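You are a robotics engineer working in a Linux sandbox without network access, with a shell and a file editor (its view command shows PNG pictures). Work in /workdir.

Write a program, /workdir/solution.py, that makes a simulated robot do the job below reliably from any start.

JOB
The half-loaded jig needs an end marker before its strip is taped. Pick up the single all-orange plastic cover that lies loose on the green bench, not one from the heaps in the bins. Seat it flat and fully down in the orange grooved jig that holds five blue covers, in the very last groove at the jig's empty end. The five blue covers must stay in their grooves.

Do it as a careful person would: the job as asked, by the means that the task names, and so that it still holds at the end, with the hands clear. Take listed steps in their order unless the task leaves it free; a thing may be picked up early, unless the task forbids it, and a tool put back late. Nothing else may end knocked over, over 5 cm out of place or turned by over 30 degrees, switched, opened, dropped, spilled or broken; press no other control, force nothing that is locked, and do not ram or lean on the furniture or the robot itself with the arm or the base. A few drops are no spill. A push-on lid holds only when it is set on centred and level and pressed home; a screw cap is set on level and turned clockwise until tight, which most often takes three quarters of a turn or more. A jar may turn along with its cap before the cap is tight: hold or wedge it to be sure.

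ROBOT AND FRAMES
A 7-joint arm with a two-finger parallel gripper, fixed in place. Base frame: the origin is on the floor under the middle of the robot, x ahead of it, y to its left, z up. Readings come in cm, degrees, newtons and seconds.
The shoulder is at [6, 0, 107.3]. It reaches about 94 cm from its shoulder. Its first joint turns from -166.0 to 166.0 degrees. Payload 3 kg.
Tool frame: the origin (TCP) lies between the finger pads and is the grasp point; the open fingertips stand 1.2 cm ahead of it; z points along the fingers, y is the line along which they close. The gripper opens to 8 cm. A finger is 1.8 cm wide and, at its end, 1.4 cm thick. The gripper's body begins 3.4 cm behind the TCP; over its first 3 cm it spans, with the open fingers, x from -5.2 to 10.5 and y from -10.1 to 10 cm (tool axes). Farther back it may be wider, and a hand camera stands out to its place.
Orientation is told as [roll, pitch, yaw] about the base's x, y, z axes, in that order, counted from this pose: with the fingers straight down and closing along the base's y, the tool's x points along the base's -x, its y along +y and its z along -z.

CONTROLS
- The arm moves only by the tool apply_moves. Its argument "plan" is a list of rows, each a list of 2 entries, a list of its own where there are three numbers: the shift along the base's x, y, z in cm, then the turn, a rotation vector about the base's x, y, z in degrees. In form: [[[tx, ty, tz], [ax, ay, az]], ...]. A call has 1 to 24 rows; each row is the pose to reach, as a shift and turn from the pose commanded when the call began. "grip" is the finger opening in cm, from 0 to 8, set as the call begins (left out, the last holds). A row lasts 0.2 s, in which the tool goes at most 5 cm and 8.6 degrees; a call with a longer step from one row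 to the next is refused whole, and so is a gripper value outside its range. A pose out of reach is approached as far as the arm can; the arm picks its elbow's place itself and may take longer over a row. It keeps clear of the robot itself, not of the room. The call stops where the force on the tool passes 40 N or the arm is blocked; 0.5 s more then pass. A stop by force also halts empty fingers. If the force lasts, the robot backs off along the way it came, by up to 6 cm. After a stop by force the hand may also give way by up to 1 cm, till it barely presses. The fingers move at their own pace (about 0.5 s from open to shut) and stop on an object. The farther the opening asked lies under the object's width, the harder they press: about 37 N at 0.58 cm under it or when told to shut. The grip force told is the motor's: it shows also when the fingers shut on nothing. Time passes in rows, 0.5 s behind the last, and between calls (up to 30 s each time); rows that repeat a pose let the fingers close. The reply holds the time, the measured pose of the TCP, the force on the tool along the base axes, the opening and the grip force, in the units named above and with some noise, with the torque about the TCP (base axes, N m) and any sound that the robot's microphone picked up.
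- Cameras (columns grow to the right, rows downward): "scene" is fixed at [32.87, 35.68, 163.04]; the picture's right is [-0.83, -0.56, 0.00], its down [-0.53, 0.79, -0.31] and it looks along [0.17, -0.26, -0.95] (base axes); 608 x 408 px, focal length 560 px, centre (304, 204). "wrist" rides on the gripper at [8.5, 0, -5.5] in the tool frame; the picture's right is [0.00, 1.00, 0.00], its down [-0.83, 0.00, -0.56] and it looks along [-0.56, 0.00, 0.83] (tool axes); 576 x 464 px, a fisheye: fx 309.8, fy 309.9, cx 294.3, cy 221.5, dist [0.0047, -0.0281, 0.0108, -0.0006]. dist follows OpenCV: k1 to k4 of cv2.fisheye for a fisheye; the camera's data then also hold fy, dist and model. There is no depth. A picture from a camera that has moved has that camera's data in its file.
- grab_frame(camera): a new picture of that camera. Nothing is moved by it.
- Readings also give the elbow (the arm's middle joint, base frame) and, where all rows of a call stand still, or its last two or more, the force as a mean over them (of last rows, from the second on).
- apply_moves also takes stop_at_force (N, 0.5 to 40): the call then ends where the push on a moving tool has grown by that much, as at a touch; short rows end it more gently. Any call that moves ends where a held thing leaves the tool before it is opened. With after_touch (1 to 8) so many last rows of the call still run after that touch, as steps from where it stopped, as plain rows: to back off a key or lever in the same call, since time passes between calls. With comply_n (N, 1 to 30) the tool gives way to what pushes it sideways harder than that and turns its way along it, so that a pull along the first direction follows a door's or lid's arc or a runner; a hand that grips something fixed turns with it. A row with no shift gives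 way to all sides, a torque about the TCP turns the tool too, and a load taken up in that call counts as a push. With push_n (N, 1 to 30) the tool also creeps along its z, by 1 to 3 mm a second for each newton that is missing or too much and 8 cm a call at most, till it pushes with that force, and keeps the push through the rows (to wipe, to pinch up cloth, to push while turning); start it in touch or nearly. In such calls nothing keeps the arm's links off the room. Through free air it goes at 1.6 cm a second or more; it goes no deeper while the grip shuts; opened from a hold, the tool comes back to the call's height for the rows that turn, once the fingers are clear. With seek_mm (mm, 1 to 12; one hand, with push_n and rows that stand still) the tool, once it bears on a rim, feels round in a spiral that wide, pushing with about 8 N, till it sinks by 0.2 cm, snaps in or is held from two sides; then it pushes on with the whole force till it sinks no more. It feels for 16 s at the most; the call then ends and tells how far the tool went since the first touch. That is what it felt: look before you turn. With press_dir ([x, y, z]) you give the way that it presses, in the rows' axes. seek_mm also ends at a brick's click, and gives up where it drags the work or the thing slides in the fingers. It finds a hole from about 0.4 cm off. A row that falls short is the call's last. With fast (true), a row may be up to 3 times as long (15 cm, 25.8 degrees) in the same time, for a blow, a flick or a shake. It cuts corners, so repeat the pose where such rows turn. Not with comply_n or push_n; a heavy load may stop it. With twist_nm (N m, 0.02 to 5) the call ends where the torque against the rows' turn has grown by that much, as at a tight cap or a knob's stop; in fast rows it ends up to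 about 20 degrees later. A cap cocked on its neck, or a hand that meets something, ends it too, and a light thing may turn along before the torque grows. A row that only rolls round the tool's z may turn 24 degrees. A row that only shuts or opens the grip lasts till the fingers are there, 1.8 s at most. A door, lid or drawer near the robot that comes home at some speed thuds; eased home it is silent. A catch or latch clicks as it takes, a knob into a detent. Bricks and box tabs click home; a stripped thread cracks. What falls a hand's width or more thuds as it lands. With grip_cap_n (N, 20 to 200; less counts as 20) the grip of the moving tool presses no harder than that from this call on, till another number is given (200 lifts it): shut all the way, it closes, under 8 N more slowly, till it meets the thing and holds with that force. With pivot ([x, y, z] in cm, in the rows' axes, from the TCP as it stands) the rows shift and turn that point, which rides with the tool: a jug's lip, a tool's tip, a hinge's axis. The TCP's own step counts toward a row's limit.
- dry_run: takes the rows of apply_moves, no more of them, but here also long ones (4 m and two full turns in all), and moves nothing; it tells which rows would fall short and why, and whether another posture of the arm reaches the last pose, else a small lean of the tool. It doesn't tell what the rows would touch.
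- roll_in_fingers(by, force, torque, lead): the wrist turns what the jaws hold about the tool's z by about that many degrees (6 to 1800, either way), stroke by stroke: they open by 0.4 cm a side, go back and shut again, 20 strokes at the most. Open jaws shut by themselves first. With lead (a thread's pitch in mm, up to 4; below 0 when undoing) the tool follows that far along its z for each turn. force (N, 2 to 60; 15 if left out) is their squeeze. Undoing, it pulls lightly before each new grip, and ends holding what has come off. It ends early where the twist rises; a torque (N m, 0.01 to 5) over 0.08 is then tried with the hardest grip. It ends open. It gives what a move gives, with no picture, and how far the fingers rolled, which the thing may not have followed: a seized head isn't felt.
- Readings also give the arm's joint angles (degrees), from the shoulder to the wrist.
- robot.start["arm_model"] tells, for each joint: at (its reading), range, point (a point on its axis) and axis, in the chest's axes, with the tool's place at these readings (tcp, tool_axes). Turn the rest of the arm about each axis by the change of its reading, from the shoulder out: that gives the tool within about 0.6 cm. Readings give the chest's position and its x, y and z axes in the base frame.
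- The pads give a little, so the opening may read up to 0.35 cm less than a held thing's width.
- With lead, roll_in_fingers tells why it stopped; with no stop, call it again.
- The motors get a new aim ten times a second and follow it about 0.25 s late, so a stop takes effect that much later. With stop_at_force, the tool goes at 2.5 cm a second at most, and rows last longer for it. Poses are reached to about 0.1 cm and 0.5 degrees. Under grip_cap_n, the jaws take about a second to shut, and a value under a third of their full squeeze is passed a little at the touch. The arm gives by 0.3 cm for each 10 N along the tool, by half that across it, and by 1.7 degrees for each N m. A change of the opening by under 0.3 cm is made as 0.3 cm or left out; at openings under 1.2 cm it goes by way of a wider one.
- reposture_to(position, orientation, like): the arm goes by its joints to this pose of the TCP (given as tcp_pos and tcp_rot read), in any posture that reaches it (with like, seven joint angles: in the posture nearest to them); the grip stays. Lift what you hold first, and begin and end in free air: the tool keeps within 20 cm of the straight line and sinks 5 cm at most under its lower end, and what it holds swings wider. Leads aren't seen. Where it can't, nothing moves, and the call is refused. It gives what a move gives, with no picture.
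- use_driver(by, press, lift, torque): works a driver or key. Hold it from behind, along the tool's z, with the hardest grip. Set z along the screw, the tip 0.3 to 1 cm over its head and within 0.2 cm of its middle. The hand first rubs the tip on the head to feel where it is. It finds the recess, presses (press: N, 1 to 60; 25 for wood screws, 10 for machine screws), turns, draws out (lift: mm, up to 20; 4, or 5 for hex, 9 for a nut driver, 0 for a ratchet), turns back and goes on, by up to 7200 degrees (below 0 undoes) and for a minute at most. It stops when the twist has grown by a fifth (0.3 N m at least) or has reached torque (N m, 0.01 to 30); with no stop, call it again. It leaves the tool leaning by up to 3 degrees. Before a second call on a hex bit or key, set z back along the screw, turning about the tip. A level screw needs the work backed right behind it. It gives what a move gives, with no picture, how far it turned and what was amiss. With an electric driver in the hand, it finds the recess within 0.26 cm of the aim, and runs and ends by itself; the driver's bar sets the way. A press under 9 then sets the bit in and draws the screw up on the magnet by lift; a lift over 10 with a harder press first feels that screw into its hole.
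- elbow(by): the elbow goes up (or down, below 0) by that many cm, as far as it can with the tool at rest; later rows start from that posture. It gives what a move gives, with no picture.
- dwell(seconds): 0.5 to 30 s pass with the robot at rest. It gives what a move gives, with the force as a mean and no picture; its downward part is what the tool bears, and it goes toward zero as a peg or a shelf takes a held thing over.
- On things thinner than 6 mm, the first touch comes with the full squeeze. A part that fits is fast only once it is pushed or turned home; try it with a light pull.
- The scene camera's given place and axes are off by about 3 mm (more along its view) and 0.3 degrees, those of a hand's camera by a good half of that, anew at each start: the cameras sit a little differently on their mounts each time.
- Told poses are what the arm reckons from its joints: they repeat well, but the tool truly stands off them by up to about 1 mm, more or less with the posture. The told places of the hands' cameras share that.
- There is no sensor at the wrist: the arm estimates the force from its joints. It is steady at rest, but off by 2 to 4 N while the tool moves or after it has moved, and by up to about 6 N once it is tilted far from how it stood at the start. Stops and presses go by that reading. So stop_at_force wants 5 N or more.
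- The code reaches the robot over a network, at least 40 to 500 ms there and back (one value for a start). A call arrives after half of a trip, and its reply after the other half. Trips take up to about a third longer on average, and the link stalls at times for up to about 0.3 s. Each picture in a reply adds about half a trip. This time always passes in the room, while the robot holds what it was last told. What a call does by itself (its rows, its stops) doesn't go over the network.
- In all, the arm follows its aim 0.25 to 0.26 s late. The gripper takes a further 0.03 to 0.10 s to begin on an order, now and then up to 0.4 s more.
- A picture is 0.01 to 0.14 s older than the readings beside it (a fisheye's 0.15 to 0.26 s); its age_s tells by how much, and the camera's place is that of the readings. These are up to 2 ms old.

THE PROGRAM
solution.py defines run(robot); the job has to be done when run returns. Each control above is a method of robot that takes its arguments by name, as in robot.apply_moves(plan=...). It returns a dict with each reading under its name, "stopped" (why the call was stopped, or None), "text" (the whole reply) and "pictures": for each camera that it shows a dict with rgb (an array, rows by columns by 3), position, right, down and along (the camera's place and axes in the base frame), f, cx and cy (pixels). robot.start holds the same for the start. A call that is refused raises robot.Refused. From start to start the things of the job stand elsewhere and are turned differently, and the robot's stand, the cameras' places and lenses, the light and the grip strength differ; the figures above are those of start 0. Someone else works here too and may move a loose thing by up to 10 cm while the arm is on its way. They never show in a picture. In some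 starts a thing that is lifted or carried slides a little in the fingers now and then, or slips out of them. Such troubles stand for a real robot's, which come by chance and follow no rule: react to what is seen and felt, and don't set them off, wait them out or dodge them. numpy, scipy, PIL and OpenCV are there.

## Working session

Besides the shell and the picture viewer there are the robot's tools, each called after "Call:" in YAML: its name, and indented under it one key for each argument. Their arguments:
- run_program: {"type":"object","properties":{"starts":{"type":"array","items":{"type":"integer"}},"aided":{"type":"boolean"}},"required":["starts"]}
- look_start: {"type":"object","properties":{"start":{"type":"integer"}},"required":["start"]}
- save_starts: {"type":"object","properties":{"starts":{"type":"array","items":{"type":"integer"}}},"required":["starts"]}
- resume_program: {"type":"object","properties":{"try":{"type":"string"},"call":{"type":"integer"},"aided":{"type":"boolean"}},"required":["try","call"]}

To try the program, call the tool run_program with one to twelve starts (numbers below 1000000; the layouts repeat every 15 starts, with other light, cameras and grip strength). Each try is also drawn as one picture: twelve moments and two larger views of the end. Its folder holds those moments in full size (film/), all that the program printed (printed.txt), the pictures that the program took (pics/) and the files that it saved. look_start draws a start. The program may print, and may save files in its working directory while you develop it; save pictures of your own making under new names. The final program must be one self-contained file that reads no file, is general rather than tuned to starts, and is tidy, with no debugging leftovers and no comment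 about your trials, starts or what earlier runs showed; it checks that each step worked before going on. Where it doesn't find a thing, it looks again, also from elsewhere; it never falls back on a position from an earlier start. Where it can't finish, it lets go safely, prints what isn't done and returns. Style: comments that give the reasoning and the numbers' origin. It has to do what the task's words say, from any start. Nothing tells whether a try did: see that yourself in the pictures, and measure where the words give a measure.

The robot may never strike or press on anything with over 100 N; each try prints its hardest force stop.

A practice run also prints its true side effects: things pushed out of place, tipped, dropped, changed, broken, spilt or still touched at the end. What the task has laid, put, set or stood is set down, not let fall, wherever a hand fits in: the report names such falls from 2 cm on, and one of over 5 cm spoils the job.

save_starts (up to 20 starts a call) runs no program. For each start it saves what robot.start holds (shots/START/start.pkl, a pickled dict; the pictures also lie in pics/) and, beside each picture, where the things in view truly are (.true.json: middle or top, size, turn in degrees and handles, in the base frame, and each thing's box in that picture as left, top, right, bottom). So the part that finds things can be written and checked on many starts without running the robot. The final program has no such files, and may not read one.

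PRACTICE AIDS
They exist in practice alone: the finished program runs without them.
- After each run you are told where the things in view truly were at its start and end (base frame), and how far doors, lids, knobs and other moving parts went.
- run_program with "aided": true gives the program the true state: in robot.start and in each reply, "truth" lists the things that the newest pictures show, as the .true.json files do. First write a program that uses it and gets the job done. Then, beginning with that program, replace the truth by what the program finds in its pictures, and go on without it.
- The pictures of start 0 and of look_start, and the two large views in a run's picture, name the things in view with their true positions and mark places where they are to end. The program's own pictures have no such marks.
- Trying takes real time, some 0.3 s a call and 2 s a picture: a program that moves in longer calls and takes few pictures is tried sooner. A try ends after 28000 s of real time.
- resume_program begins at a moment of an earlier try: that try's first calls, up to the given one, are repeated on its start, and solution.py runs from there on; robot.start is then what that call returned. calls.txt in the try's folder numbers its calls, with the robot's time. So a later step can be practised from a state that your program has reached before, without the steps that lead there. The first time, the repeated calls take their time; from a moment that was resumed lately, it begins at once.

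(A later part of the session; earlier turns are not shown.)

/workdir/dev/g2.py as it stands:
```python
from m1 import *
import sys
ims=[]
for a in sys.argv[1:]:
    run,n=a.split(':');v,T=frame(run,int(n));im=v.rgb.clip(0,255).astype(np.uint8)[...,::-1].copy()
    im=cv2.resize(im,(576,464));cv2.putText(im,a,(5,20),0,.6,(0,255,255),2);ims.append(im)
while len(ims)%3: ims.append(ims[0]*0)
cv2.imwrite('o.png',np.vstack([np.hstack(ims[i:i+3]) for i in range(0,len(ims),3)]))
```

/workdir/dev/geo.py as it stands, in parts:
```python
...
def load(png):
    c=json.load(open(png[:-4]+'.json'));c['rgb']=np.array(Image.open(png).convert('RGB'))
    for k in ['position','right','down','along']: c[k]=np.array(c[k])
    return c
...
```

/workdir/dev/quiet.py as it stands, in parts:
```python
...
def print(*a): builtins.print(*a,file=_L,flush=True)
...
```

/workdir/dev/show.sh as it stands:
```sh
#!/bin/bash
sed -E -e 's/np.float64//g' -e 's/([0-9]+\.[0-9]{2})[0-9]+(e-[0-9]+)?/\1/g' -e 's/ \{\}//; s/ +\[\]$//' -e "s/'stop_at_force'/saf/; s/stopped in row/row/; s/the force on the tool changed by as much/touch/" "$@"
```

```bash
cd /workdir; bash dev/show.sh runs/032_start6/log.txt | awk '/\[63\]/{p=1} /\[136\]/{p=0} p' | grep -v "look scene" | sed -E 's/ z\[[^]]*\]//; s/\[-?0\.[0-9], -?0\.[0-9], (-?[0-9.]+)\]/y\1/' | cut -c1-150
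```

```text
  [63] look wrist T [16.4, 66.4, 77.6] y-125 t0 rel(-0.1,-2.9)
   inspect Pose(x=(16.49), y=(66.42), z=(77.62), yaw=(57.0), slope=0.0) [3.68  0.11]
ATTEMPT Pose(x=(16.49), y=(66.42), z=(77.62), yaw=(57.0), slope=0.0) on_jig True room 0.97 147.0 down False blocked False
  [64] t=102 [14.07, 68.22, 88.27] y145.3 F [0.4, 1.6, 0.3] w 7.97 0.0
  [65] t=104 [16.47, 66.39, 88.26] y147.2 F [-0.4, -0.1, -0.5] w 6.96 0.1 {'grip': 7.0}
  [66] t=108 [16.48, 66.45, 80.03] y147.2 F [-2.2, -0.6, 0.9] w 6.96 0.0 {saf: 8.0}
  [67] t=111 [16.52, 66.46, 79.27] y147.2 F [-1.7, -0.4, 2.0] w 6.96 0.1 {saf: 6.0}
  [68] t=115 [16.49, 66.42, 78.81] y147.2 F [-0.9, 0.3, 1.7] w 6.96 0.1 {saf: 6.0} row 13: touch
  [69] t=116 [16.5, 66.42, 78.81] y147.2 F [-0.8, 0.4, 1.1] w 6.06 23.0 {'grip': 0.0}
  [70] t=118 [16.51, 66.4, 79.55] y147.2 F [0.0, -0.2, -1.2] w 0.0 17.3 row 2: the held thing left the tool; the commande
  [71] t=120 [16.48, 66.41, 88.28] y147.1 F [-0.4, 0.3, -0.9] w 0.0 17.0
  [72] t=122 [16.49, 66.38, 102.31] y145.2 F [-0.6, 0.2, -0.5] w 8.0 0.0 {'grip': 8.0}
  [73] look wrist T [16.4, 66.3, 77.6] y-124 t0 rel(-0.2,-2.9)
  [75] t=124 [14.05, 68.21, 88.2] y145.2 F [-0.3, 0.5, 0.3] w 8.0 0.1 {'grip': 8.0}
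  [76] t=126 [14.13, 68.2, 81.61] y145.2 F [-1.3, 0.0, 0.9] w 8.0 0.0
  [77] look wrist T [16.4, 66.3, 77.6] y-124 t0 rel(-0.2,-2.9)
   inspect Pose(x=(16.49), y=(66.33), z=(77.60), yaw=(57.0), slope=0.0) [3.63 0.19]
ATTEMPT Pose(x=(16.49), y=(66.33), z=(77.60), yaw=(57.0), slope=0.0) on_jig True room 1.27 147.0 down False blocked False
  [78] t=127 [14.08, 68.21, 88.25] y145.2 F [-0.2, 0.3, 0.1] w 8.0 0.0
  [79] t=128 [16.46, 66.33, 88.32] y146.9 F [-0.1, 0.4, 0.0] w 6.99 0.1 {'grip': 7.0}
  [80] t=133 [16.43, 66.35, 80.06] y146.9 F [-1.0, -0.1, 1.5] w 6.99 0.1 {saf: 8.0}
  [81] t=136 [16.45, 66.34, 79.3] y146.9 F [-0.7, -0.2, 0.9] w 6.99 0.1 {saf: 6.0}
  [82] t=139 [16.45, 66.33, 78.81] y146.8 F [-2.0, -2.1, 4.8] w 6.99 0.1 {saf: 6.0}
  [83] t=141 [16.5, 66.67, 79.58] [-1.0, -0.4, 146.9] F y15.3 w 2.12 23.5 {'grip': 0.0}
   ASIDE [ 4.49 66.33] 2.12
   ROUTE [3.5, 3.5, 3.5, 3.5, 3.5, 3.5, 3.5, 3.5, 2.5]
  [84] t=143 [16.47, 66.32, 80.8] y146.8 F [-1.1, -0.2, -1.5] w 0.52 22.9
  [85] t=146 [4.52, 66.31, 79.72] y146.9 F [-1.2, 0.4, 0.7] w 0.52 23.2
  [86] t=148 [4.56, 66.32, 78.75] y146.9 F [-1.0, -0.7, 2.1] w 0.49 22.9 {saf: 8.0} row 2: touch a
  [87] t=149 [4.56, 66.33, 78.75] y146.9 F [-1.2, -0.6, 2.1] w 0.46 23.2 {saf: 6.0} row 6: touch a
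  [88] t=150 [4.55, 66.33, 78.85] y146.9 F [-1.0, 0.0, -0.3] w 0.46 23.0
  [89] t=153 [4.55, 66.33, 78.85] y146.9 F [-0.9, 0.0, -0.3] w 7.57 0.0 {'grip': 7.6}
  [90] t=154 [4.51, 66.28, 88.23] y146.9 F [-0.9, 0.3, -1.4] w 7.57 0.0
  [91] t=156 [4.52, 66.35, 102.28] y145.5 F [-1.1, -0.6, -1.0] w 7.97 0.1 {'grip': 8.0}
  [92] look wrist T [2.4, 62.8, 76.2] y-123 t0 rel(-12.4,6.0)
ATTEMPT Pose(x=(2.54), y=(62.91), z=(76.44), yaw=(57.19), slope=0.0) on_jig False room 4.53 147.19 down False blocked False
  [94] t=158 [2.58, 62.85, 88.23] y147.2 F [-1.2, 0.8, 0.6] w 7.57 0.1 {'grip': 7.6}
  [95] look wrist T [2.4, 62.8, 76.2] y-123 t0 rel(-12.4,6.0)
   cover Pose(x=(2.49), y=(62.83), z=(76.42), yaw=(57.38), slope=(-1.84))
  [96] t=160 [2.58, 62.85, 88.23] y147.2 F [-1.2, 0.9, 0.5] w 7.57 0.0
  [97] t=163 [2.56, 62.8, 81.56] y147.2 F [-0.8, -0.2, 0.2] w 7.57 0.0 {saf: 8.0}
  [98] look wrist T [2.4, 62.8, 76.2] y-123 t0 rel(-12.4,6.0)
   cover Pose(x=(2.52), y=(62.78), z=(76.38), yaw=(57.18), slope=(1.03))
  [99] t=165 [2.56, 62.8, 81.57] y147.2 F [-0.8, -0.2, 0.2] w 7.57 0.1
  [100] t=167 [2.57, 62.72, 78.12] y147.2 F [-1.8, -0.6, 0.8] w 7.57 0.1 {saf: 8.0}
  [101] look wrist T [2.4, 62.8, 76.2] y-123 t0 rel(-12.4,6.0)
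   cover Pose(x=(2.49), y=(62.81), z=(76.32), yaw=(57.73), slope=(-5.40))
  [102] t=168 [2.57, 62.81, 78.14] y147.7 F [-1.5, -1.0, 1.3] w 7.57 0.0
  [103] t=172 [2.52, 62.77, 77.26] y147.7 F [-1.6, -0.8, 1.4] w 7.57 0.0 {saf: 6.0}
  [104] t=174 [2.54, 62.81, 77.24] y147.7 F [-1.3, -1.5, 1.7] w 7.57 0.1 {saf: 6.0} row 7: touch a
  [105] look wrist T [2.4, 62.8, 76.2] y-123 t0 rel(-12.4,6.0)
   cover Pose(x=(2.47), y=(62.80), z=(76.26), yaw=(57.73), slope=(5.02))
  [106] t=176 [2.55, 62.77, 77.26] y147.6 F [-1.1, -0.2, -0.4] w 6.06 22.9 {'grip': 0.0}
  [107] t=178 [2.54, 62.75, 78.18] y147.7 F [-1.1, 0.8, -0.8] w 6.06 23.1
  [108] t=181 [13.55, 64.65, 79.5] y147.7 F [-1.2, 0.6, -0.3] w 6.06 23.0
INJECT 4 [4.65 2.16] 1.49 3.3
  [109] t=182 [15.55, 65.83, 81.51] y146.3 F [-1.3, 0.0, 0.0] w 7.97 0.1 {'grip': 8.0}
  [110] look wrist T [13.0, 64.5, 77.4] y-119 t24 rel(-4.7,-1.4)
  [111] t=184 [15.62, 65.86, 88.2] y146.3 F [-1.4, 0.9, 0.1] w 7.97 0.1
  [112] t=185 [15.63, 65.86, 102.27] y145.4 F [-1.1, 0.1, 0.0] w 7.97 0.0 {'grip': 8.0}
  [113] look wrist T [13.0, 64.5, 77.4] y-119 t24 rel(-4.7,-1.4)
  [115] t=188 [14.16, 68.21, 88.19] y145.4 F [-1.8, -0.1, 0.6] w 7.97 0.1 {'grip': 8.0}
  [116] t=189 [14.16, 68.21, 81.56] y145.4 F [-0.7, -0.5, 0.1] w 7.97 0.1
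  [117] look wrist T [13.0, 64.5, 77.4] y-119 t24 rel(-4.7,-1.4)
   inspect Pose(x=(12.80), y=(65.19), z=(76.89), yaw=(71.39), slope=(14.79)) [6.02  3.22]
ATTEMPT Pose(x=(12.80), y=(65.19), z=(76.89), yaw=(71.39), slope=(14.79)) on_jig False room -2.28 161.39 down False blocked False
   LIFT True 2.28 71.39
  [118] t=191 [14.18, 68.24, 88.27] y145.3 F [-0.9, 0.9, 0.4] w 7.97 0.0
  [119] t=194 [12.87, 65.15, 88.22] y71.3 F [-0.7, 1.2, 0.0] w 3.97 0.1 {'grip': 4.0}
  [120] t=198 [12.85, 65.16, 79.84] y71.4 F [-1.6, 0.3, 1.1] w 3.97 0.0 {saf: 8.0}
  [121] t=203 [12.87, 65.23, 78.83] y71.4 F [-1.1, -0.6, 3.2] w 3.97 0.1 {saf: 6.0}
  [122] t=204 [12.87, 65.16, 78.83] y71.4 F [-1.4, -0.1, 1.9] w 3.97 0.1 {saf: 6.0} row 3: touch a
  [123] t=205 [12.87, 65.18, 78.94] y71.4 F [-1.1, 0.4, 0.6] w 3.97 0.1
  [124] t=207 [12.86, 65.18, 78.94] y71.4 F [-1.2, 0.4, 0.7] w 1.19 22.8 {'grip': 0.0}
   ASIDE [ 4.80 63.19] 1.19
   ROUTE [3.5, 3.5, 3.5, 3.5, 2.5, 2.2, 2.2, 2.2]
  [125] t=209 [12.82, 65.13, 80.69] y71.4 F [-1.5, 0.6, -0.5] w 1.19 22.5
  [126] t=211 [4.85, 63.15, 79.4] y71.4 F [0.3, -0.9, -0.6] w 1.19 22.6
  [127] t=213 [4.91, 63.28, 78.46] y71.4 F [0.1, 2.6, 5.2] w 1.19 22.4 {saf: 8.0}
  [128] t=216 [4.89, 63.32, 77.68] y71.3 F [-0.8, 2.8, 4.5] w 1.19 23.1 {saf: 6.0}
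  [129] t=218 [4.81, 63.2, 77.43] y71.4 F [-1.4, 1.0, 1.9] w 1.16 23.2 {saf: 6.0} row 8: touch a
  [130] t=219 [4.84, 63.14, 77.53] y71.4 F [-1.4, 1.3, -0.1] w 1.16 22.4
  [131] t=221 [4.83, 63.14, 77.52] y71.4 F [-1.4, 1.2, -0.1] w 7.63 0.1 {'grip': 7.6}
  [132] t=223 [4.84, 63.12, 88.24] y71.4 F [-1.5, 0.9, -0.8] w 7.63 0.0
  [133] t=226 [4.87, 63.2, 102.27] y145.6 F [-0.4, 0.7, -0.9] w 8.0 0.0 {'grip': 8.0}
  [134] look wrist T [4.6, 62.2, 76.2] y-109 t0 rel(-11.6,3.9)
ATTEMPT Pose(x=(4.74), y=(62.35), z=(76.41), yaw=(71.33), slope=0.0) on_jig False room 3.32 161.33 down False blocked False
```

```bash
cd /workdir; bash dev/show.sh runs/032_start6/log.txt | awk '/\[14[5-9]\]/{p=1} /\[170\]/{p=0} /\[224\]/{p=1} /\[270\]/{p=0} p' | grep -v "look scene" | sed -E 's/ z\[[^]]*\]//; s/\[-?0\.[0-9], -?0\.[0-9], (-?[0-9.]+)\]/y\1/' | cut -c1-150
```

```text
  [145] t=242 [4.71, 62.21, 77.27] y161.5 F [-1.2, -0.2, 0.3] w 7.6 0.1 {saf: 6.0}
  [146] t=244 [4.71, 62.22, 77.26] y161.5 F [-1.2, -0.7, 0.2] w 7.6 0.1 {saf: 6.0} row 5: touch a
  [147] look wrist T [4.6, 62.2, 76.2] y-109 t0 rel(-11.6,3.9)
   cover Pose(x=(4.72), y=(62.21), z=(76.30), yaw=(71.49), slope=(5.17))
  [148] t=246 [4.72, 62.19, 77.25] y161.5 F [-0.9, -0.3, -0.4] w 6.06 22.9 {'grip': 0.0}
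   ROUTE [1.0, 1.3, 2.3, 2.3, 2.3, 2.3, 2.3, 2.3, 3.3, 4.3, 4.3]
  [149] t=247 [4.77, 62.19, 78.25] y161.5 F [-0.1, -0.2, -2.1] w 6.06 23.0
  [150] t=250 [16.6, 66.5, 81.47] y145.6 F [-0.4, -0.2, -0.1] w 6.06 23.5
  [151] t=252 [16.63, 66.46, 79.54] y145.6 F [0.0, 0.3, 1.5] w 6.06 22.5 {saf: 8.0}
  [152] look wrist T [16.6, 66.5, 78.9] y-125 t3 rel(-0.9,-3.1)
   jig None
   ASIDE [ 4.55  66.53] 6.06
   ROUTE [2.3, 2.3, 2.3, 2.3, 2.3, 2.3, 2.3, 2.3, 1.3, 1.0]
  [153] t=254 [16.63, 66.46, 79.54] y145.6 F [0.0, 0.4, 1.5] w 6.06 23.2
  [154] t=257 [4.59, 66.54, 78.24] y145.6 F [0.5, -0.7, 0.9] w 6.06 22.8
  [155] t=261 [4.61, 66.45, 77.48] y145.6 F [-1.0, 0.8, 2.1] w 6.06 23.3 {saf: 6.0}
  [156] t=263 [4.61, 66.5, 77.24] y145.6 F [-0.6, 0.5, 2.7] w 6.06 22.5 {saf: 6.0} row 8: touch a
  [157] t=264 [4.6, 66.5, 77.33] y145.6 F [-0.7, 0.6, 1.4] w 6.06 23.1
  [158] t=266 [4.6, 66.5, 77.33] y145.6 F [-0.7, 0.7, 1.6] w 7.57 0.0 {'grip': 7.6}
  [159] t=268 [4.6, 66.46, 88.29] y145.6 F [-1.3, 1.3, -0.6] w 7.57 0.1
  [161] t=270 [17.88, 66.82, 102.27] y143.3 F [-1.7, 1.0, -1.2] w 7.95 0.0 {'grip': 8.0}
  [162] look wrist T [4.5, 66.5, 76.2] y-125 t0 rel(-8.2,6.6)
   jig Pose(x=(20.13), y=(65.36), z=(77.41), yaw=(142.97), slope=(-1.18))
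  [164] t=272 [17.86, 66.85, 102.0] y143.3 F [-1.5, 0.7, -0.2] w 7.95 0.1 {'grip': 8.0}
  [165] look wrist T [4.5, 66.5, 76.2] y-125 t0 rel(-8.2,6.6)
  [167] t=274 [4.66, 66.7, 101.96] y143.0 F [0.7, 1.0, 1.0] w 7.95 0.0 {'grip': 8.0}
  [168] look wrist T [4.5, 66.5, 76.2] y-125 t0 rel(-8.2,6.6)
ATTEMPT Pose(x=(4.60), y=(66.71), z=(76.19), yaw=(55.73), slope=0.0) on_jig False room 3.19 145.73 down False blocked False
  [224] t=358 [5.61, 61.05, 78.11] y143.5 F [-1.0, 0.7, 0.1] w 7.6 0.0
  [225] t=362 [5.64, 61.02, 77.32] y143.5 F [-1.3, -0.3, 0.8] w 7.6 0.0 {saf: 6.0}
  [226] t=364 [5.66, 61.06, 77.22] y143.3 F [-1.3, -1.0, 0.8] w 7.6 0.0 {saf: 6.0} row 7: touch a
  [227] look wrist T [5.5, 61.0, 76.2] y-127 t0 rel(-12.0,2.5)
   cover Pose(x=(5.59), y=(61.05), z=(76.26), yaw=(53.49), slope=(2.97))
  [228] t=366 [5.61, 61.05, 77.22] y143.3 F [-0.4, -0.7, 0.3] w 6.06 22.9 {'grip': 0.0}
   ROUTE [1.0, 1.0, 1.3, 2.3, 2.3, 2.3, 2.3, 2.3, 2.3, 3.3, 4.3, 4.3]
  [229] t=368 [5.6, 61.01, 78.22] y143.3 F [-1.8, 0.4, -1.2] w 6.06 23.0
  [230] t=371 [17.08, 67.49, 81.49] y142.8 F [-2.6, 0.8, -0.2] w 6.06 23.1
  [231] t=373 [17.13, 67.48, 79.51] y142.8 F [-1.0, -0.8, 1.1] w 6.06 23.1 {saf: 8.0}
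  [232] look wrist T [17.1, 67.5, 78.8] y-127 t3 rel(0.2,-2.9)
   jig Pose(x=(20.07), y=(65.22), z=(77.45), yaw=(142.93), slope=(-5.78))
   held Pose(x=(17.18), y=(67.55), z=(78.83), yaw=(232.04), slope=(1.85)) [-0.08 -0.00] -0.89
  [233] t=375 [14.73, 69.04, 79.44] y143.0 F [1.6, -5.8, 0.3] w 6.06 23.8 {saf: 8.0}
  [234] t=378 [14.66, 69.09, 79.14] y143.7 F [-1.5, -2.5, 1.9] w 6.06 22.9 {saf: 6.0} row 9: touch a
  [235] t=379 [14.68, 69.09, 79.15] y143.7 F [-0.7, 0.0, 0.8] w 7.05 0.0 {'grip': 7.0}
  [236] t=381 [14.7, 69.15, 81.51] y143.7 F [-1.3, 0.6, 0.1] w 7.05 0.1
  [237] t=382 [14.78, 69.24, 81.5] y143.2 F [-1.1, 0.7, 0.1] w 7.95 0.0 {'grip': 8.0}
  [238] look wrist T [14.7, 69.2, 77.6] y-126 t0 rel(0.1,0.1)
   inspect Pose(x=(14.89), y=(69.22), z=(77.63), yaw=(54.0), slope=0.0) [ 6.56 -0.06]
  [239] t=384 [17.11, 67.47, 81.56] y143.2 F [-2.2, -0.2, 0.7] w 0.0 18.0 {'grip': 0.0}
  [240] t=386 [17.1, 67.48, 79.77] y143.2 F [-1.4, -0.5, 1.1] w 0.0 18.0 {saf: 8.0}
  [241] t=389 [17.12, 67.45, 79.01] y143.2 F [0.0, 1.2, 1.3] w 0.0 17.9 {saf: 6.0}
  [242] t=391 [17.11, 67.43, 78.81] y143.2 F [-0.3, 0.6, 2.0] w 0.0 18.6 {saf: 6.0} row 8: touch a
  [243] t=393 [17.1, 67.48, 81.5] y143.2 F [-1.5, 0.5, -0.3] w 0.0 18.1
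  [244] t=394 [14.79, 69.19, 81.48] y143.2 F [-0.4, -0.2, 1.0] w 0.0 18.2 {'grip': 0.0}
  [245] t=396 [14.73, 69.27, 79.81] y143.1 F [-0.9, -2.2, 4.6] w 0.0 18.0 {saf: 8.0}
  [246] t=397 [14.74, 69.25, 79.68] y143.1 F [-1.1, -0.8, 1.3] w 0.0 17.7 {saf: 6.0} row 5: touch a
  [247] t=398 [14.75, 69.21, 81.57] y143.0 F [-1.0, 0.5, -1.6] w 0.0 18.1
   PRESS 1.59 0.87
  [248] t=400 [14.81, 69.22, 88.28] y143.0 F [-1.0, 0.3, -0.8] w 0.0 18.0
  [249] t=402 [14.7, 69.22, 102.25] y143.1 F [-2.0, 0.6, -0.1] w 8.0 0.0 {'grip': 8.0}
  [250] look wrist T [14.7, 69.2, 77.6] y-126 t0 rel(0.1,0.1)
  [252] t=408 [14.78, 69.24, 81.57] y143.0 F [-1.7, -0.1, 1.3] w 8.0 0.0
  [253] t=409 [14.79, 69.23, 81.58] y143.0 F [-1.7, -0.1, 1.3] w 8.0 0.0 {'grip': 8.0}
  [254] look wrist T [14.7, 69.2, 77.6] y-126 t0 rel(0.1,0.1)
   inspect Pose(x=(14.87), y=(69.21), z=(77.63), yaw=(54.0), slope=0.0) [ 6.56 -0.06]
ATTEMPT Pose(x=(14.87), y=(69.21), z=(77.63), yaw=(54.0), slope=0.0) on_jig True room -1.3 144.0 down False blocked False
   LIFT True 2.72 54.0
  [255] t=410 [14.73, 69.22, 88.29] y143.0 F [-1.4, 0.9, -0.4] w 8.0 0.0
  [256] t=414 [14.79, 69.2, 88.25] y54.2 F [-1.5, 0.5, -0.4] w 4.0 0.1 {'grip': 4.0}
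  [257] t=418 [14.92, 69.19, 79.86] y54.3 F [-1.2, 1.5, 1.0] w 4.0 0.2 {saf: 8.0}
  [258] t=422 [14.88, 69.28, 78.86] y54.3 F [-1.7, 0.1, 2.5] w 4.0 0.1 {saf: 6.0}
  [259] t=424 [14.87, 69.27, 78.86] y54.3 F [-1.8, 0.7, 1.2] w 4.0 0.1 {saf: 6.0} row 5: touch a
  [260] t=425 [14.86, 69.29, 78.96] y54.2 F [-1.2, 1.7, 0.1] w 4.0 0.0
  [261] t=426 [14.89, 69.24, 79.06] y54.2 F [-1.0, -0.8, 2.5] w 1.01 0.1 {'grip': 0.0} row 1: the force on the tool passed its limit at
  [262] t=428 [14.88, 69.26, 79.05] y54.2 F [-1.2, 1.3, 2.7] w 0.0 17.1 {'grip': 0.0}
  [263] t=429 [14.87, 69.25, 88.23] y54.2 F [-1.4, 0.2, -0.7] w 0.0 17.6
  [264] t=433 [14.91, 69.24, 102.16] y143.0 F [-1.2, 0.7, 1.0] w 8.0 0.0 {'grip': 8.0}
  [265] look wrist T [14.8, 69.1, 77.6] y-127 t0 rel(0.1,-0.1)
  [267] t=439 [14.95, 69.24, 81.45] y143.0 F [-1.7, 0.0, 1.0] w 8.0 0.0
  [268] t=440 [14.81, 69.27, 81.49] y143.1 F [-1.2, -0.1, 1.1] w 8.0 0.1 {'grip': 8.0}
  [269] look wrist T [14.8, 69.1, 77.6] y-127 t0 rel(0.1,-0.1)
   inspect Pose(x=(14.86), y=(69.24), z=(77.63), yaw=(54.0), slope=0.0) [ 6.56 -0.06 ]
ATTEMPT Pose(x=(14.86), y=(69.24), z=(77.63), yaw=(54.0), slope=0.0) on_jig True room -1.3 144.0 down False blocked False
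   LIFT True 2.72 54.0
```

```bash
cd /workdir; bash dev/show.sh runs/032_start6/log.txt | awk '/\[178\]/{p=1} /\[197\]/{p=0} p' | grep -v "look scene" | sed -E 's/ z\[[^]]*\]//; s/\[-?0\.[0-9], -?0\.[0-9], (-?[0-9.]+)\]/y\1/' | cut -c1-150 | sed -n 1,22p; ls runs/032_start6/f1[5-9]*; cd dev; python g2.py 032_start6:77 032_start6:152 032_start6:232
```

```text
  [178] t=287 [4.59, 66.62, 77.89] y145.7 F [-0.6, 0.3, 1.0] w 7.57 0.0
  [179] t=290 [4.59, 66.61, 77.22] y145.7 F [-0.2, 0.7, 2.0] w 7.57 0.0 {saf: 6.0} row 13: touch
  [180] look wrist T [4.5, 66.5, 76.2] y-125 t0 rel(-8.2,6.6)
   cover Pose(x=(4.61), y=(66.57), z=(76.27), yaw=(55.78), slope=(2.58))
  [181] t=292 [4.6, 66.61, 77.23] y145.7 F [-0.4, 0.7, 1.8] w 6.06 23.3 {'grip': 0.0}
   ROUTE [1.0, 1.0, 1.0, 1.0, 1.0, 1.0, 1.0, 1.3, 2.3, 2.3, 2.3, 2.3, 2.3, 3.3, 4.3, 4.3]
  [182] t=294 [4.6, 66.59, 78.24] y145.7 F [-0.9, 0.1, -1.2] w 6.06 23.0
  [183] t=298 [17.18, 67.57, 81.48] y143.2 F [-0.5, -1.2, -0.5] w 6.06 23.5
  [184] t=300 [17.28, 67.54, 79.56] y143.1 F [-1.6, -0.4, 1.3] w 6.06 22.9 {saf: 8.0}
  [185] look wrist T [17.2, 67.5, 78.9] y-127 t3 rel(0.2,-3.0)
   jig Pose(x=(20.05), y=(65.23), z=(77.46), yaw=(142.93), slope=(-4.46))
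   held Pose(x=(17.33), y=(67.59), z=(78.87), yaw=(232.29), slope=(2.21)) [-0.07   0.00] -0.67
  [186] t=302 [15.36, 68.82, 79.57] y143.4 F [-1.9, -0.4, -0.3] w 6.06 22.8 {saf: 8.0} row 7: touch a
   ASIDE [ 5.33 60.77] 6.06
   ROUTE [2.3, 2.3, 2.3, 2.3, 2.3, 2.3, 2.3, 2.3, 2.3, 1.3, 1.0]
  [187] t=304 [15.32, 68.8, 79.54] y143.8 F [-1.6, -0.1, 0.4] w 6.06 22.5
  [188] t=307 [5.33, 60.8, 78.28] y143.6 F [-0.7, 0.5, 0.9] w 6.06 23.0
  [189] t=311 [5.34, 60.81, 77.46] y143.6 F [-1.4, -0.6, 1.2] w 6.06 22.5 {saf: 6.0}
  [190] t=313 [5.36, 60.82, 77.24] y143.5 F [-0.6, -0.4, 0.9] w 6.06 23.4 {saf: 6.0} row 8: touch a
  [191] t=314 [5.36, 60.81, 77.35] y143.5 F [-1.4, -0.5, 0.0] w 6.06 23.1
  [192] t=316 [5.36, 60.81, 77.34] y143.5 F [-1.5, -0.5, -0.1] w 7.57 0.0 {'grip': 7.6}
  [193] t=317 [5.29, 60.76, 88.21] y143.5 F [0.7, 1.4, 0.5] w 7.57 0.1
runs/032_start6/f152.pkl
runs/032_start6/f160.pkl
runs/032_start6/f162.pkl
runs/032_start6/f163.pkl
runs/032_start6/f165.pkl
runs/032_start6/f166.pkl
runs/032_start6/f168.pkl
runs/032_start6/f169.pkl
runs/032_start6/f171.pkl
runs/032_start6/f174.pkl
runs/032_start6/f177.pkl
runs/032_start6/f180.pkl
runs/032_start6/f185.pkl
runs/032_start6/f195.pkl
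runs/032_start6/f196.pkl
runs/032_start6/f198.pkl
```

View /workdir/dev/o.png

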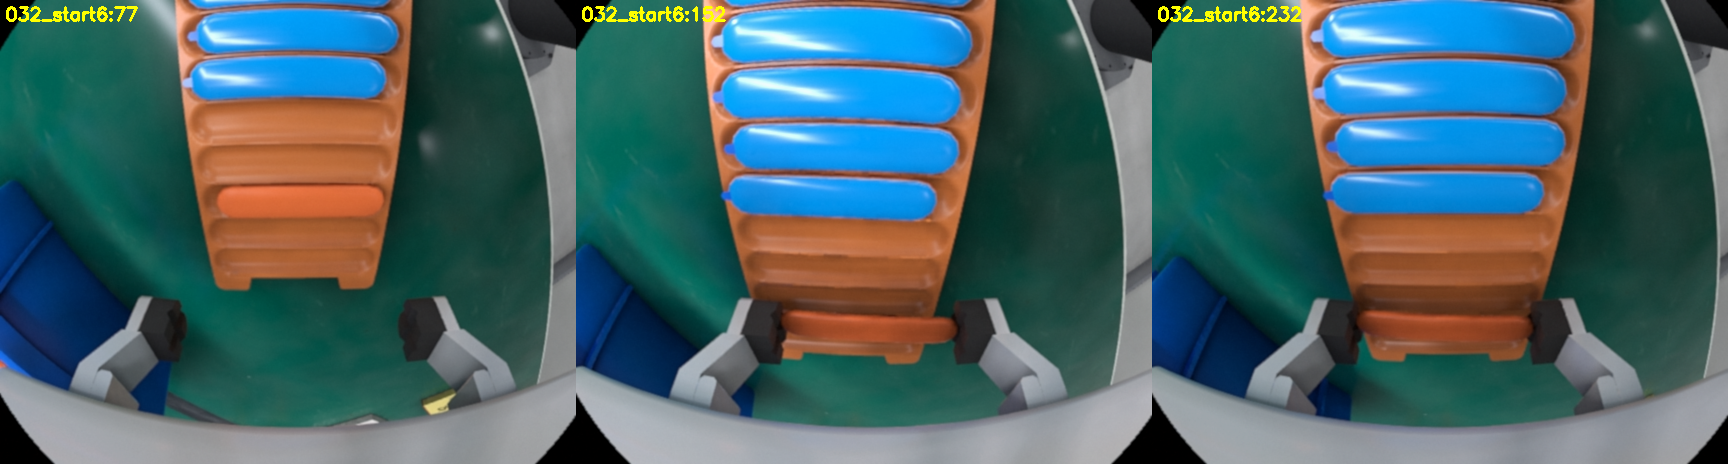

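```bash
cd /workdir; cat > dev/jt.py <<'EOF'
import sys,glob,pickle
for d in sys.argv[1:]:
    last=None;print(d)
    for f in sorted(glob.glob(d+'/f*.pkl')):
        for t in pickle.load(open(f,'rb')).get('truth',[]):
            if t['name'].startswith('tenth'):
                k=(t['top'][:2],t['yaw'])
                if k!=last: print('  ',f[-7:-4],k,end='')
                last=k
    print()
EOF
python dev/jt.py runs/032_* runs/031_*
```

```text
runs/032_start1
   001 ([19.1, 68.1], 55.0)
runs/032_start10
   001 ([14.1, 63.1], 55.0)   044 ([14.1, 63.1], 56.0)   065 ([14.1, 63.1], 55.0)   108 ([14.1, 63.1], 56.0)   124 ([13.7, 62.7], 57.0)
runs/032_start12
   001 ([14.1, 63.1], 55.0)   142 ([14.1, 63.2], 55.0)
runs/032_start3
   001 ([9.1, 63.1], 55.0)
runs/032_start6
   001 ([14.1, 68.1], 55.0)   042 ([14.1, 68.1], 56.0)   092 ([14.7, 69.1], 53.0)   280 ([14.7, 69.2], 53.0)   294 ([14.7, 69.1], 53.0)
runs/032_start8
   001 ([14.1, 63.1], 55.0)   025 ([14.1, 63.1], 56.0)   039 ([14.0, 63.1], 55.0)   056 ([14.0, 63.1], 56.0)
runs/031_start0
   001 ([47.5, 34.7], 10.0)   048 ([47.5, 34.7], 11.0)   061 ([47.5, 34.7], 10.0)
runs/031_start11
   001 ([9.1, 63.1], 55.0)   029 ([9.1, 63.1], 56.0)
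runs/031_start13
   001 ([9.1, 68.1], 55.0)
runs/031_start14
   001 ([19.1, 63.1], 55.0)   030 ([19.1, 63.1], 56.0)   043 ([19.1, 63.1], 55.0)
runs/031_start2
   001 ([14.1, 58.1], 55.0)   030 ([14.0, 58.1], 56.0)
runs/031_start5
   001 ([19.1, 68.1], 55.0)   068 ([19.1, 68.1], 56.0)
runs/031_start7
   001 ([9.1, 63.1], 55.0)
runs/031_start9
   001 ([9.1, 58.1], 55.0)
```

```bash
cd /workdir; bash dev/show.sh runs/032_start10/log.txt | awk '/\[98\]/{p=1} /\[127\]/{p=0} p' | grep -v "look scene" | sed -E 's/ z\[[^]]*\]//; s/\[-?0\.[0-9], -?0\.[0-9], (-?[0-9.]+)\]/y\1/' | cut -c1-150; for d in runs/032_*; do bash dev/show.sh $d/log.txt | grep -B1 "grip': 0.0" | grep -A1 "w [67]\.[019].*saf: 6" | grep -v "^--" | sed -E 's/\[-?0\.[0-9], -?0\.[0-9], (-?[0-9.]+)\]/y\1/' | awk '{printf "%s", $0; if (NR%2==0) print ""; else printf " => "}' | grep " 78\.[789]\| 79\." | sed -E 's/t=[0-9]+ //g; s/y[0-9.]+ //g; s/\{[^}]*\}//g' | cut -c1-170; done
```

```text
  [98] look wrist T [16.9, 61.7, 77.7] y-127 t18 rel(0.5,-3.1)
   inspect Pose(x=(16.88), y=(61.38), z=(77.97), yaw=(54.0), slope=0.0) [ 3.52 -0.36]
ATTEMPT Pose(x=(16.88), y=(61.38), z=(77.97), yaw=(54.0), slope=0.0) on_jig True room 1.99 144.0 down False blocked False
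  [99] t=137 [14.1, 62.86, 88.24] y145.5 F [0.6, 0.6, 0.4] w 7.94 0.1
  [100] t=138 [16.92, 61.44, 88.2] y144.1 F [0.9, 1.8, 0.2] w 6.95 0.1 {'grip': 7.0}
  [101] t=142 [16.86, 61.36, 80.03] y144.2 F [1.0, 0.0, 1.5] w 6.95 0.0 {saf: 8.0}
  [102] t=146 [16.89, 61.44, 79.26] y144.2 F [0.3, 0.9, 1.0] w 6.95 0.0 {saf: 6.0}
  [103] t=148 [16.89, 61.44, 78.83] y144.2 F [0.0, 0.7, 2.6] w 6.95 0.0 {saf: 6.0} row 12: touch
  [104] t=150 [16.89, 61.46, 78.83] y143.9 F [-1.3, 1.0, 1.0] w 6.08 21.1 {'grip': 0.0}
  [105] t=152 [16.88, 61.44, 79.49] y143.9 F [-0.3, 0.7, -0.4] w 6.08 20.7
  [106] t=153 [16.88, 61.43, 79.49] y143.9 F [-1.7, 1.2, -1.1] w 6.08 20.6
INJECT 4 [ 3.61 -0.18] 0.0 2.3
  [107] t=154 [16.57, 61.18, 79.47] y145.2 F [1.5, 1.7, 0.2] w 7.98 0.1 {'grip': 8.0}
  [108] look wrist T [16.6, 61.6, 77.6] y-124 t0 rel(0.2,-2.9)
  [109] t=155 [16.5, 61.19, 88.19] y145.2 F [0.5, 0.0, 0.2] w 7.98 0.1
  [110] t=157 [16.54, 61.2, 102.25] y145.2 F [1.3, 0.8, -0.6] w 7.98 0.2 {'grip': 8.0}
  [111] look wrist T [16.6, 61.6, 77.6] y-124 t0 rel(0.2,-2.9)
  [113] t=159 [14.1, 62.87, 88.21] y145.2 F [0.5, -0.3, -0.2] w 7.98 0.1 {'grip': 8.0}
  [114] t=160 [14.13, 62.86, 81.52] y145.2 F [0.6, -0.6, 1.7] w 7.98 0.3
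  [115] look wrist T [16.6, 61.6, 77.6] y-124 t0 rel(0.2,-2.9)
   inspect Pose(x=(16.67), y=(61.36), z=(77.96), yaw=(57.0), slope=0.0) [ 3.69 -0.25]
ATTEMPT Pose(x=(16.67), y=(61.36), z=(77.96), yaw=(57.0), slope=0.0) on_jig True room 1.7 147.0 down False blocked False
  [116] t=162 [14.15, 62.93, 88.23] y145.2 F [-0.1, 0.8, 1.6] w 7.98 0.1
  [117] t=162 [16.71, 61.41, 88.19] y146.7 F [0.5, 2.0, 0.7] w 6.95 0.0 {'grip': 7.0}
  [118] t=166 [16.72, 61.39, 80.03] y146.7 F [0.2, 2.0, 1.7] w 6.95 0.0 {saf: 8.0}
  [119] t=170 [16.74, 61.4, 79.24] y146.7 F [-0.5, -1.2, 1.5] w 6.95 0.1 {saf: 6.0}
  [120] t=173 [16.74, 61.42, 78.83] y146.7 F [0.3, -2.2, 6.1] w 6.99 0.1 {saf: 6.0}
  [121] t=174 [16.76, 61.48, 78.82] y146.7 F [1.9, -0.8, 7.1] w 5.97 21.0 {'grip': 0.0}
   ROUTE [2.3, 2.3, 2.3]
  [122] t=176 [16.71, 61.39, 79.54] y146.7 F [-0.4, 1.8, -0.9] w 5.97 21.1
  [123] t=177 [16.54, 61.25, 79.52] y145.3 F [2.7, 0.2, -1.4] w 5.97 20.6
  [124] look wrist T [16.4, 61.4, 78.9] y-125 t11 rel(0.4,-3.0)
   jig Pose(x=(19.34), y=(58.84), z=(77.80), yaw=(147.25), slope=(-5.96))
   held Pose(x=(16.53), y=(61.12), z=(79.27), yaw=(238.74), slope=(-8.37)) [0.10 0.07] 3.25
  [125] t=180 [13.72, 62.54, 79.46] y143.7 F [0.5, 0.2, 0.1] w 5.97 21.4 {saf: 8.0}
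  [126] t=183 [13.76, 62.52, 78.88] y143.8 F [-0.3, 0.3, 3.0] w 5.97 20.5 {saf: 6.0} row 15: touch
  [40] [25.15, 67.36, 78.81] F [1.4, -0.3, 1.0] w 7.01 0.2  row 13: touch =>   [41] [25.15, 67.36, 78.84] F [1.7, 0.1, 0.2] w 6.02 45.0 
  [57] [23.56, 66.68, 78.83] F [1.8, -0.3, 2.2] w 7.01 0.2  row 13: touch =>   [58] [23.55, 66.68, 78.83] F [1.7, 0.5, 0.8] w 6.02 45.5 
  [78] [23.43, 66.39, 78.79] F [1.0, 0.1, 1.5] w 7.01 0.5  row 12: touch =>   [79] [23.43, 66.37, 78.79] F [1.3, 0.2, 0.9] w 6.0 44.6 
  [95] [21.72, 66.4, 78.84] F [-0.3, -0.7, 1.1] w 7.01 0.1  row 13: touch =>   [96] [21.71, 66.39, 78.84] F [-0.4, -0.7, 0.3] w 6.02 44.6 
  [60] [20.23, 62.71, 78.83] F [0.7, 0.0, 1.3] w 6.95 0.0  row 11: touch =>   [61] [20.22, 62.72, 78.83] F [0.2, 0.0, 0.4] w 6.08 20.8 
  [86] [18.87, 61.16, 78.81] F [1.2, 0.2, 0.7] w 6.95 0.1  row 13: touch =>   [87] [18.86, 61.15, 78.83] F [0.2, 2.4, 1.6] w 6.04 20.6 
  [103] [16.89, 61.44, 78.83] F [0.0, 0.7, 2.6] w 6.95 0.0  row 12: touch =>   [104] [16.89, 61.46, 78.83] F [-1.3, 1.0, 1.0] w 6.08 21.1 
  [120] [16.74, 61.42, 78.83] F [0.3, -2.2, 6.1] w 6.99 0.1  =>   [121] [16.76, 61.48, 78.82] F [1.9, -0.8, 7.1] w 5.97 21.0 
  [46] [17.71, 62.17, 78.92] F [0.1, 1.1, -0.1] w 6.95 0.0  row 13: touch =>   [47] [17.7, 62.16, 78.92] F [0.0, 1.3, -0.1] w 6.04 34.1 
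  [63] [17.52, 62.6, 78.91] F [-0.7, 0.9, 0.1] w 6.99 0.1  row 13: touch =>   [64] [17.51, 62.6, 78.91] F [0.0, 1.2, -0.3] w 5.81 34.0 
  [80] [17.66, 62.73, 78.9] F [1.4, 2.3, -0.4] w 6.99 0.1  row 13: touch =>   [81] [17.63, 62.72, 78.9] F [1.7, 1.9, -0.4] w 5.97 34.3 
  [97] [17.8, 62.97, 78.9] F [1.2, -0.2, 0.2] w 6.97 0.0  row 13: touch =>   [98] [17.79, 62.95, 78.91] F [1.3, -0.5, -1.0] w 5.85 33.8 
  [119] [14.25, 63.35, 78.91] F [0.6, 1.2, 0.1] w 6.99 0.1  row 13: touch =>   [120] [14.25, 63.34, 78.93] F [0.6, 1.2, -0.8] w 6.04 33.9 
  [36] [14.34, 61.98, 78.79] F [1.0, 1.2, 0.6] w 6.95 0.1  row 13: touch =>   [37] [14.31, 61.96, 78.79] F [0.4, 1.4, -0.1] w 6.05 26.7 
  [53] [12.42, 62.45, 78.79] F [0.5, -0.5, 2.7] w 6.95 0.0  row 13: touch =>   [54] [12.42, 62.44, 78.8] F [0.2, -0.8, 1.9] w 6.04 25.9 
  [70] [12.61, 62.09, 78.81] F [0.4, 1.4, 1.6] w 7.0 0.0  row 13: touch =>   [71] [12.6, 62.08, 78.81] F [0.2, 1.5, 1.0] w 6.05 26.0 
  [87] [12.5, 62.23, 78.82] F [0.7, 1.0, 0.9] w 6.95 0.1  row 12: touch =>   [88] [12.48, 62.22, 78.82] F [0.2, 1.1, 0.2] w 6.05 26.1 
  [51] [15.97, 66.23, 78.82] F [-0.9, -0.5, 1.7] w 7.02 0.2  row 13: touch =>   [52] [15.97, 66.22, 78.82] F [-0.9, -0.3, 1.2] w 6.06 23.5 
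  [68] [16.49, 66.42, 78.81] F [-0.9, 0.3, 1.7] w 6.96 0.1  row 13: touch =>   [69] [16.5, 66.42, 78.81] F [-0.8, 0.4, 1.1] w 6.06 23.0 
  [82] [16.45, 66.33, 78.81] F [-2.0, -2.1, 4.8] w 6.99 0.1  =>   [83] [16.5, 66.67, 79.58] [-1.0, -0.4, 146.9] F w 2.12 23.5 
  [303] [14.69, 68.97, 78.82] F [-0.9, 0.7, 1.0] w 6.96 0.1  row 13: touch =>   [304] [14.68, 68.98, 78.83] F [-1.1, 0.8, 0.9] w 6.06 22.9 
  [320] [14.04, 68.25, 78.82] F [-2.2, -0.5, 1.4] w 6.99 0.1  row 13: touch =>   [321] [14.05, 68.25, 78.83] F [-2.1, -0.3, 1.4] w 6.06 23.0 
  [34] [18.22, 61.47, 78.8] F [0.2, 2.1, 1.9] w 7.0 0.0  row 13: touch =>   [35] [18.21, 61.48, 78.81] F [0.2, 1.9, 1.4] w 6.09 23.9 
  [51] [18.1, 61.33, 78.82] F [1.0, -0.2, 2.4] w 6.97 0.1  row 12: touch =>   [52] [18.08, 61.33, 78.84] F [0.3, 0.4, 2.4] w 6.09 24.0 
  [68] [17.85, 61.32, 78.81] F [-0.2, 0.6, 1.5] w 6.97 0.0  row 13: touch =>   [69] [17.83, 61.33, 78.83] F [-0.3, 1.1, 1.3] w 6.09 23.7 
  [85] [17.69, 61.29, 78.81] F [-1.0, -0.8, 1.5] w 6.97 0.1  row 13: touch =>   [86] [17.69, 61.28, 78.82] F [-1.4, -1.1, 1.1] w 6.09 24.3 
```

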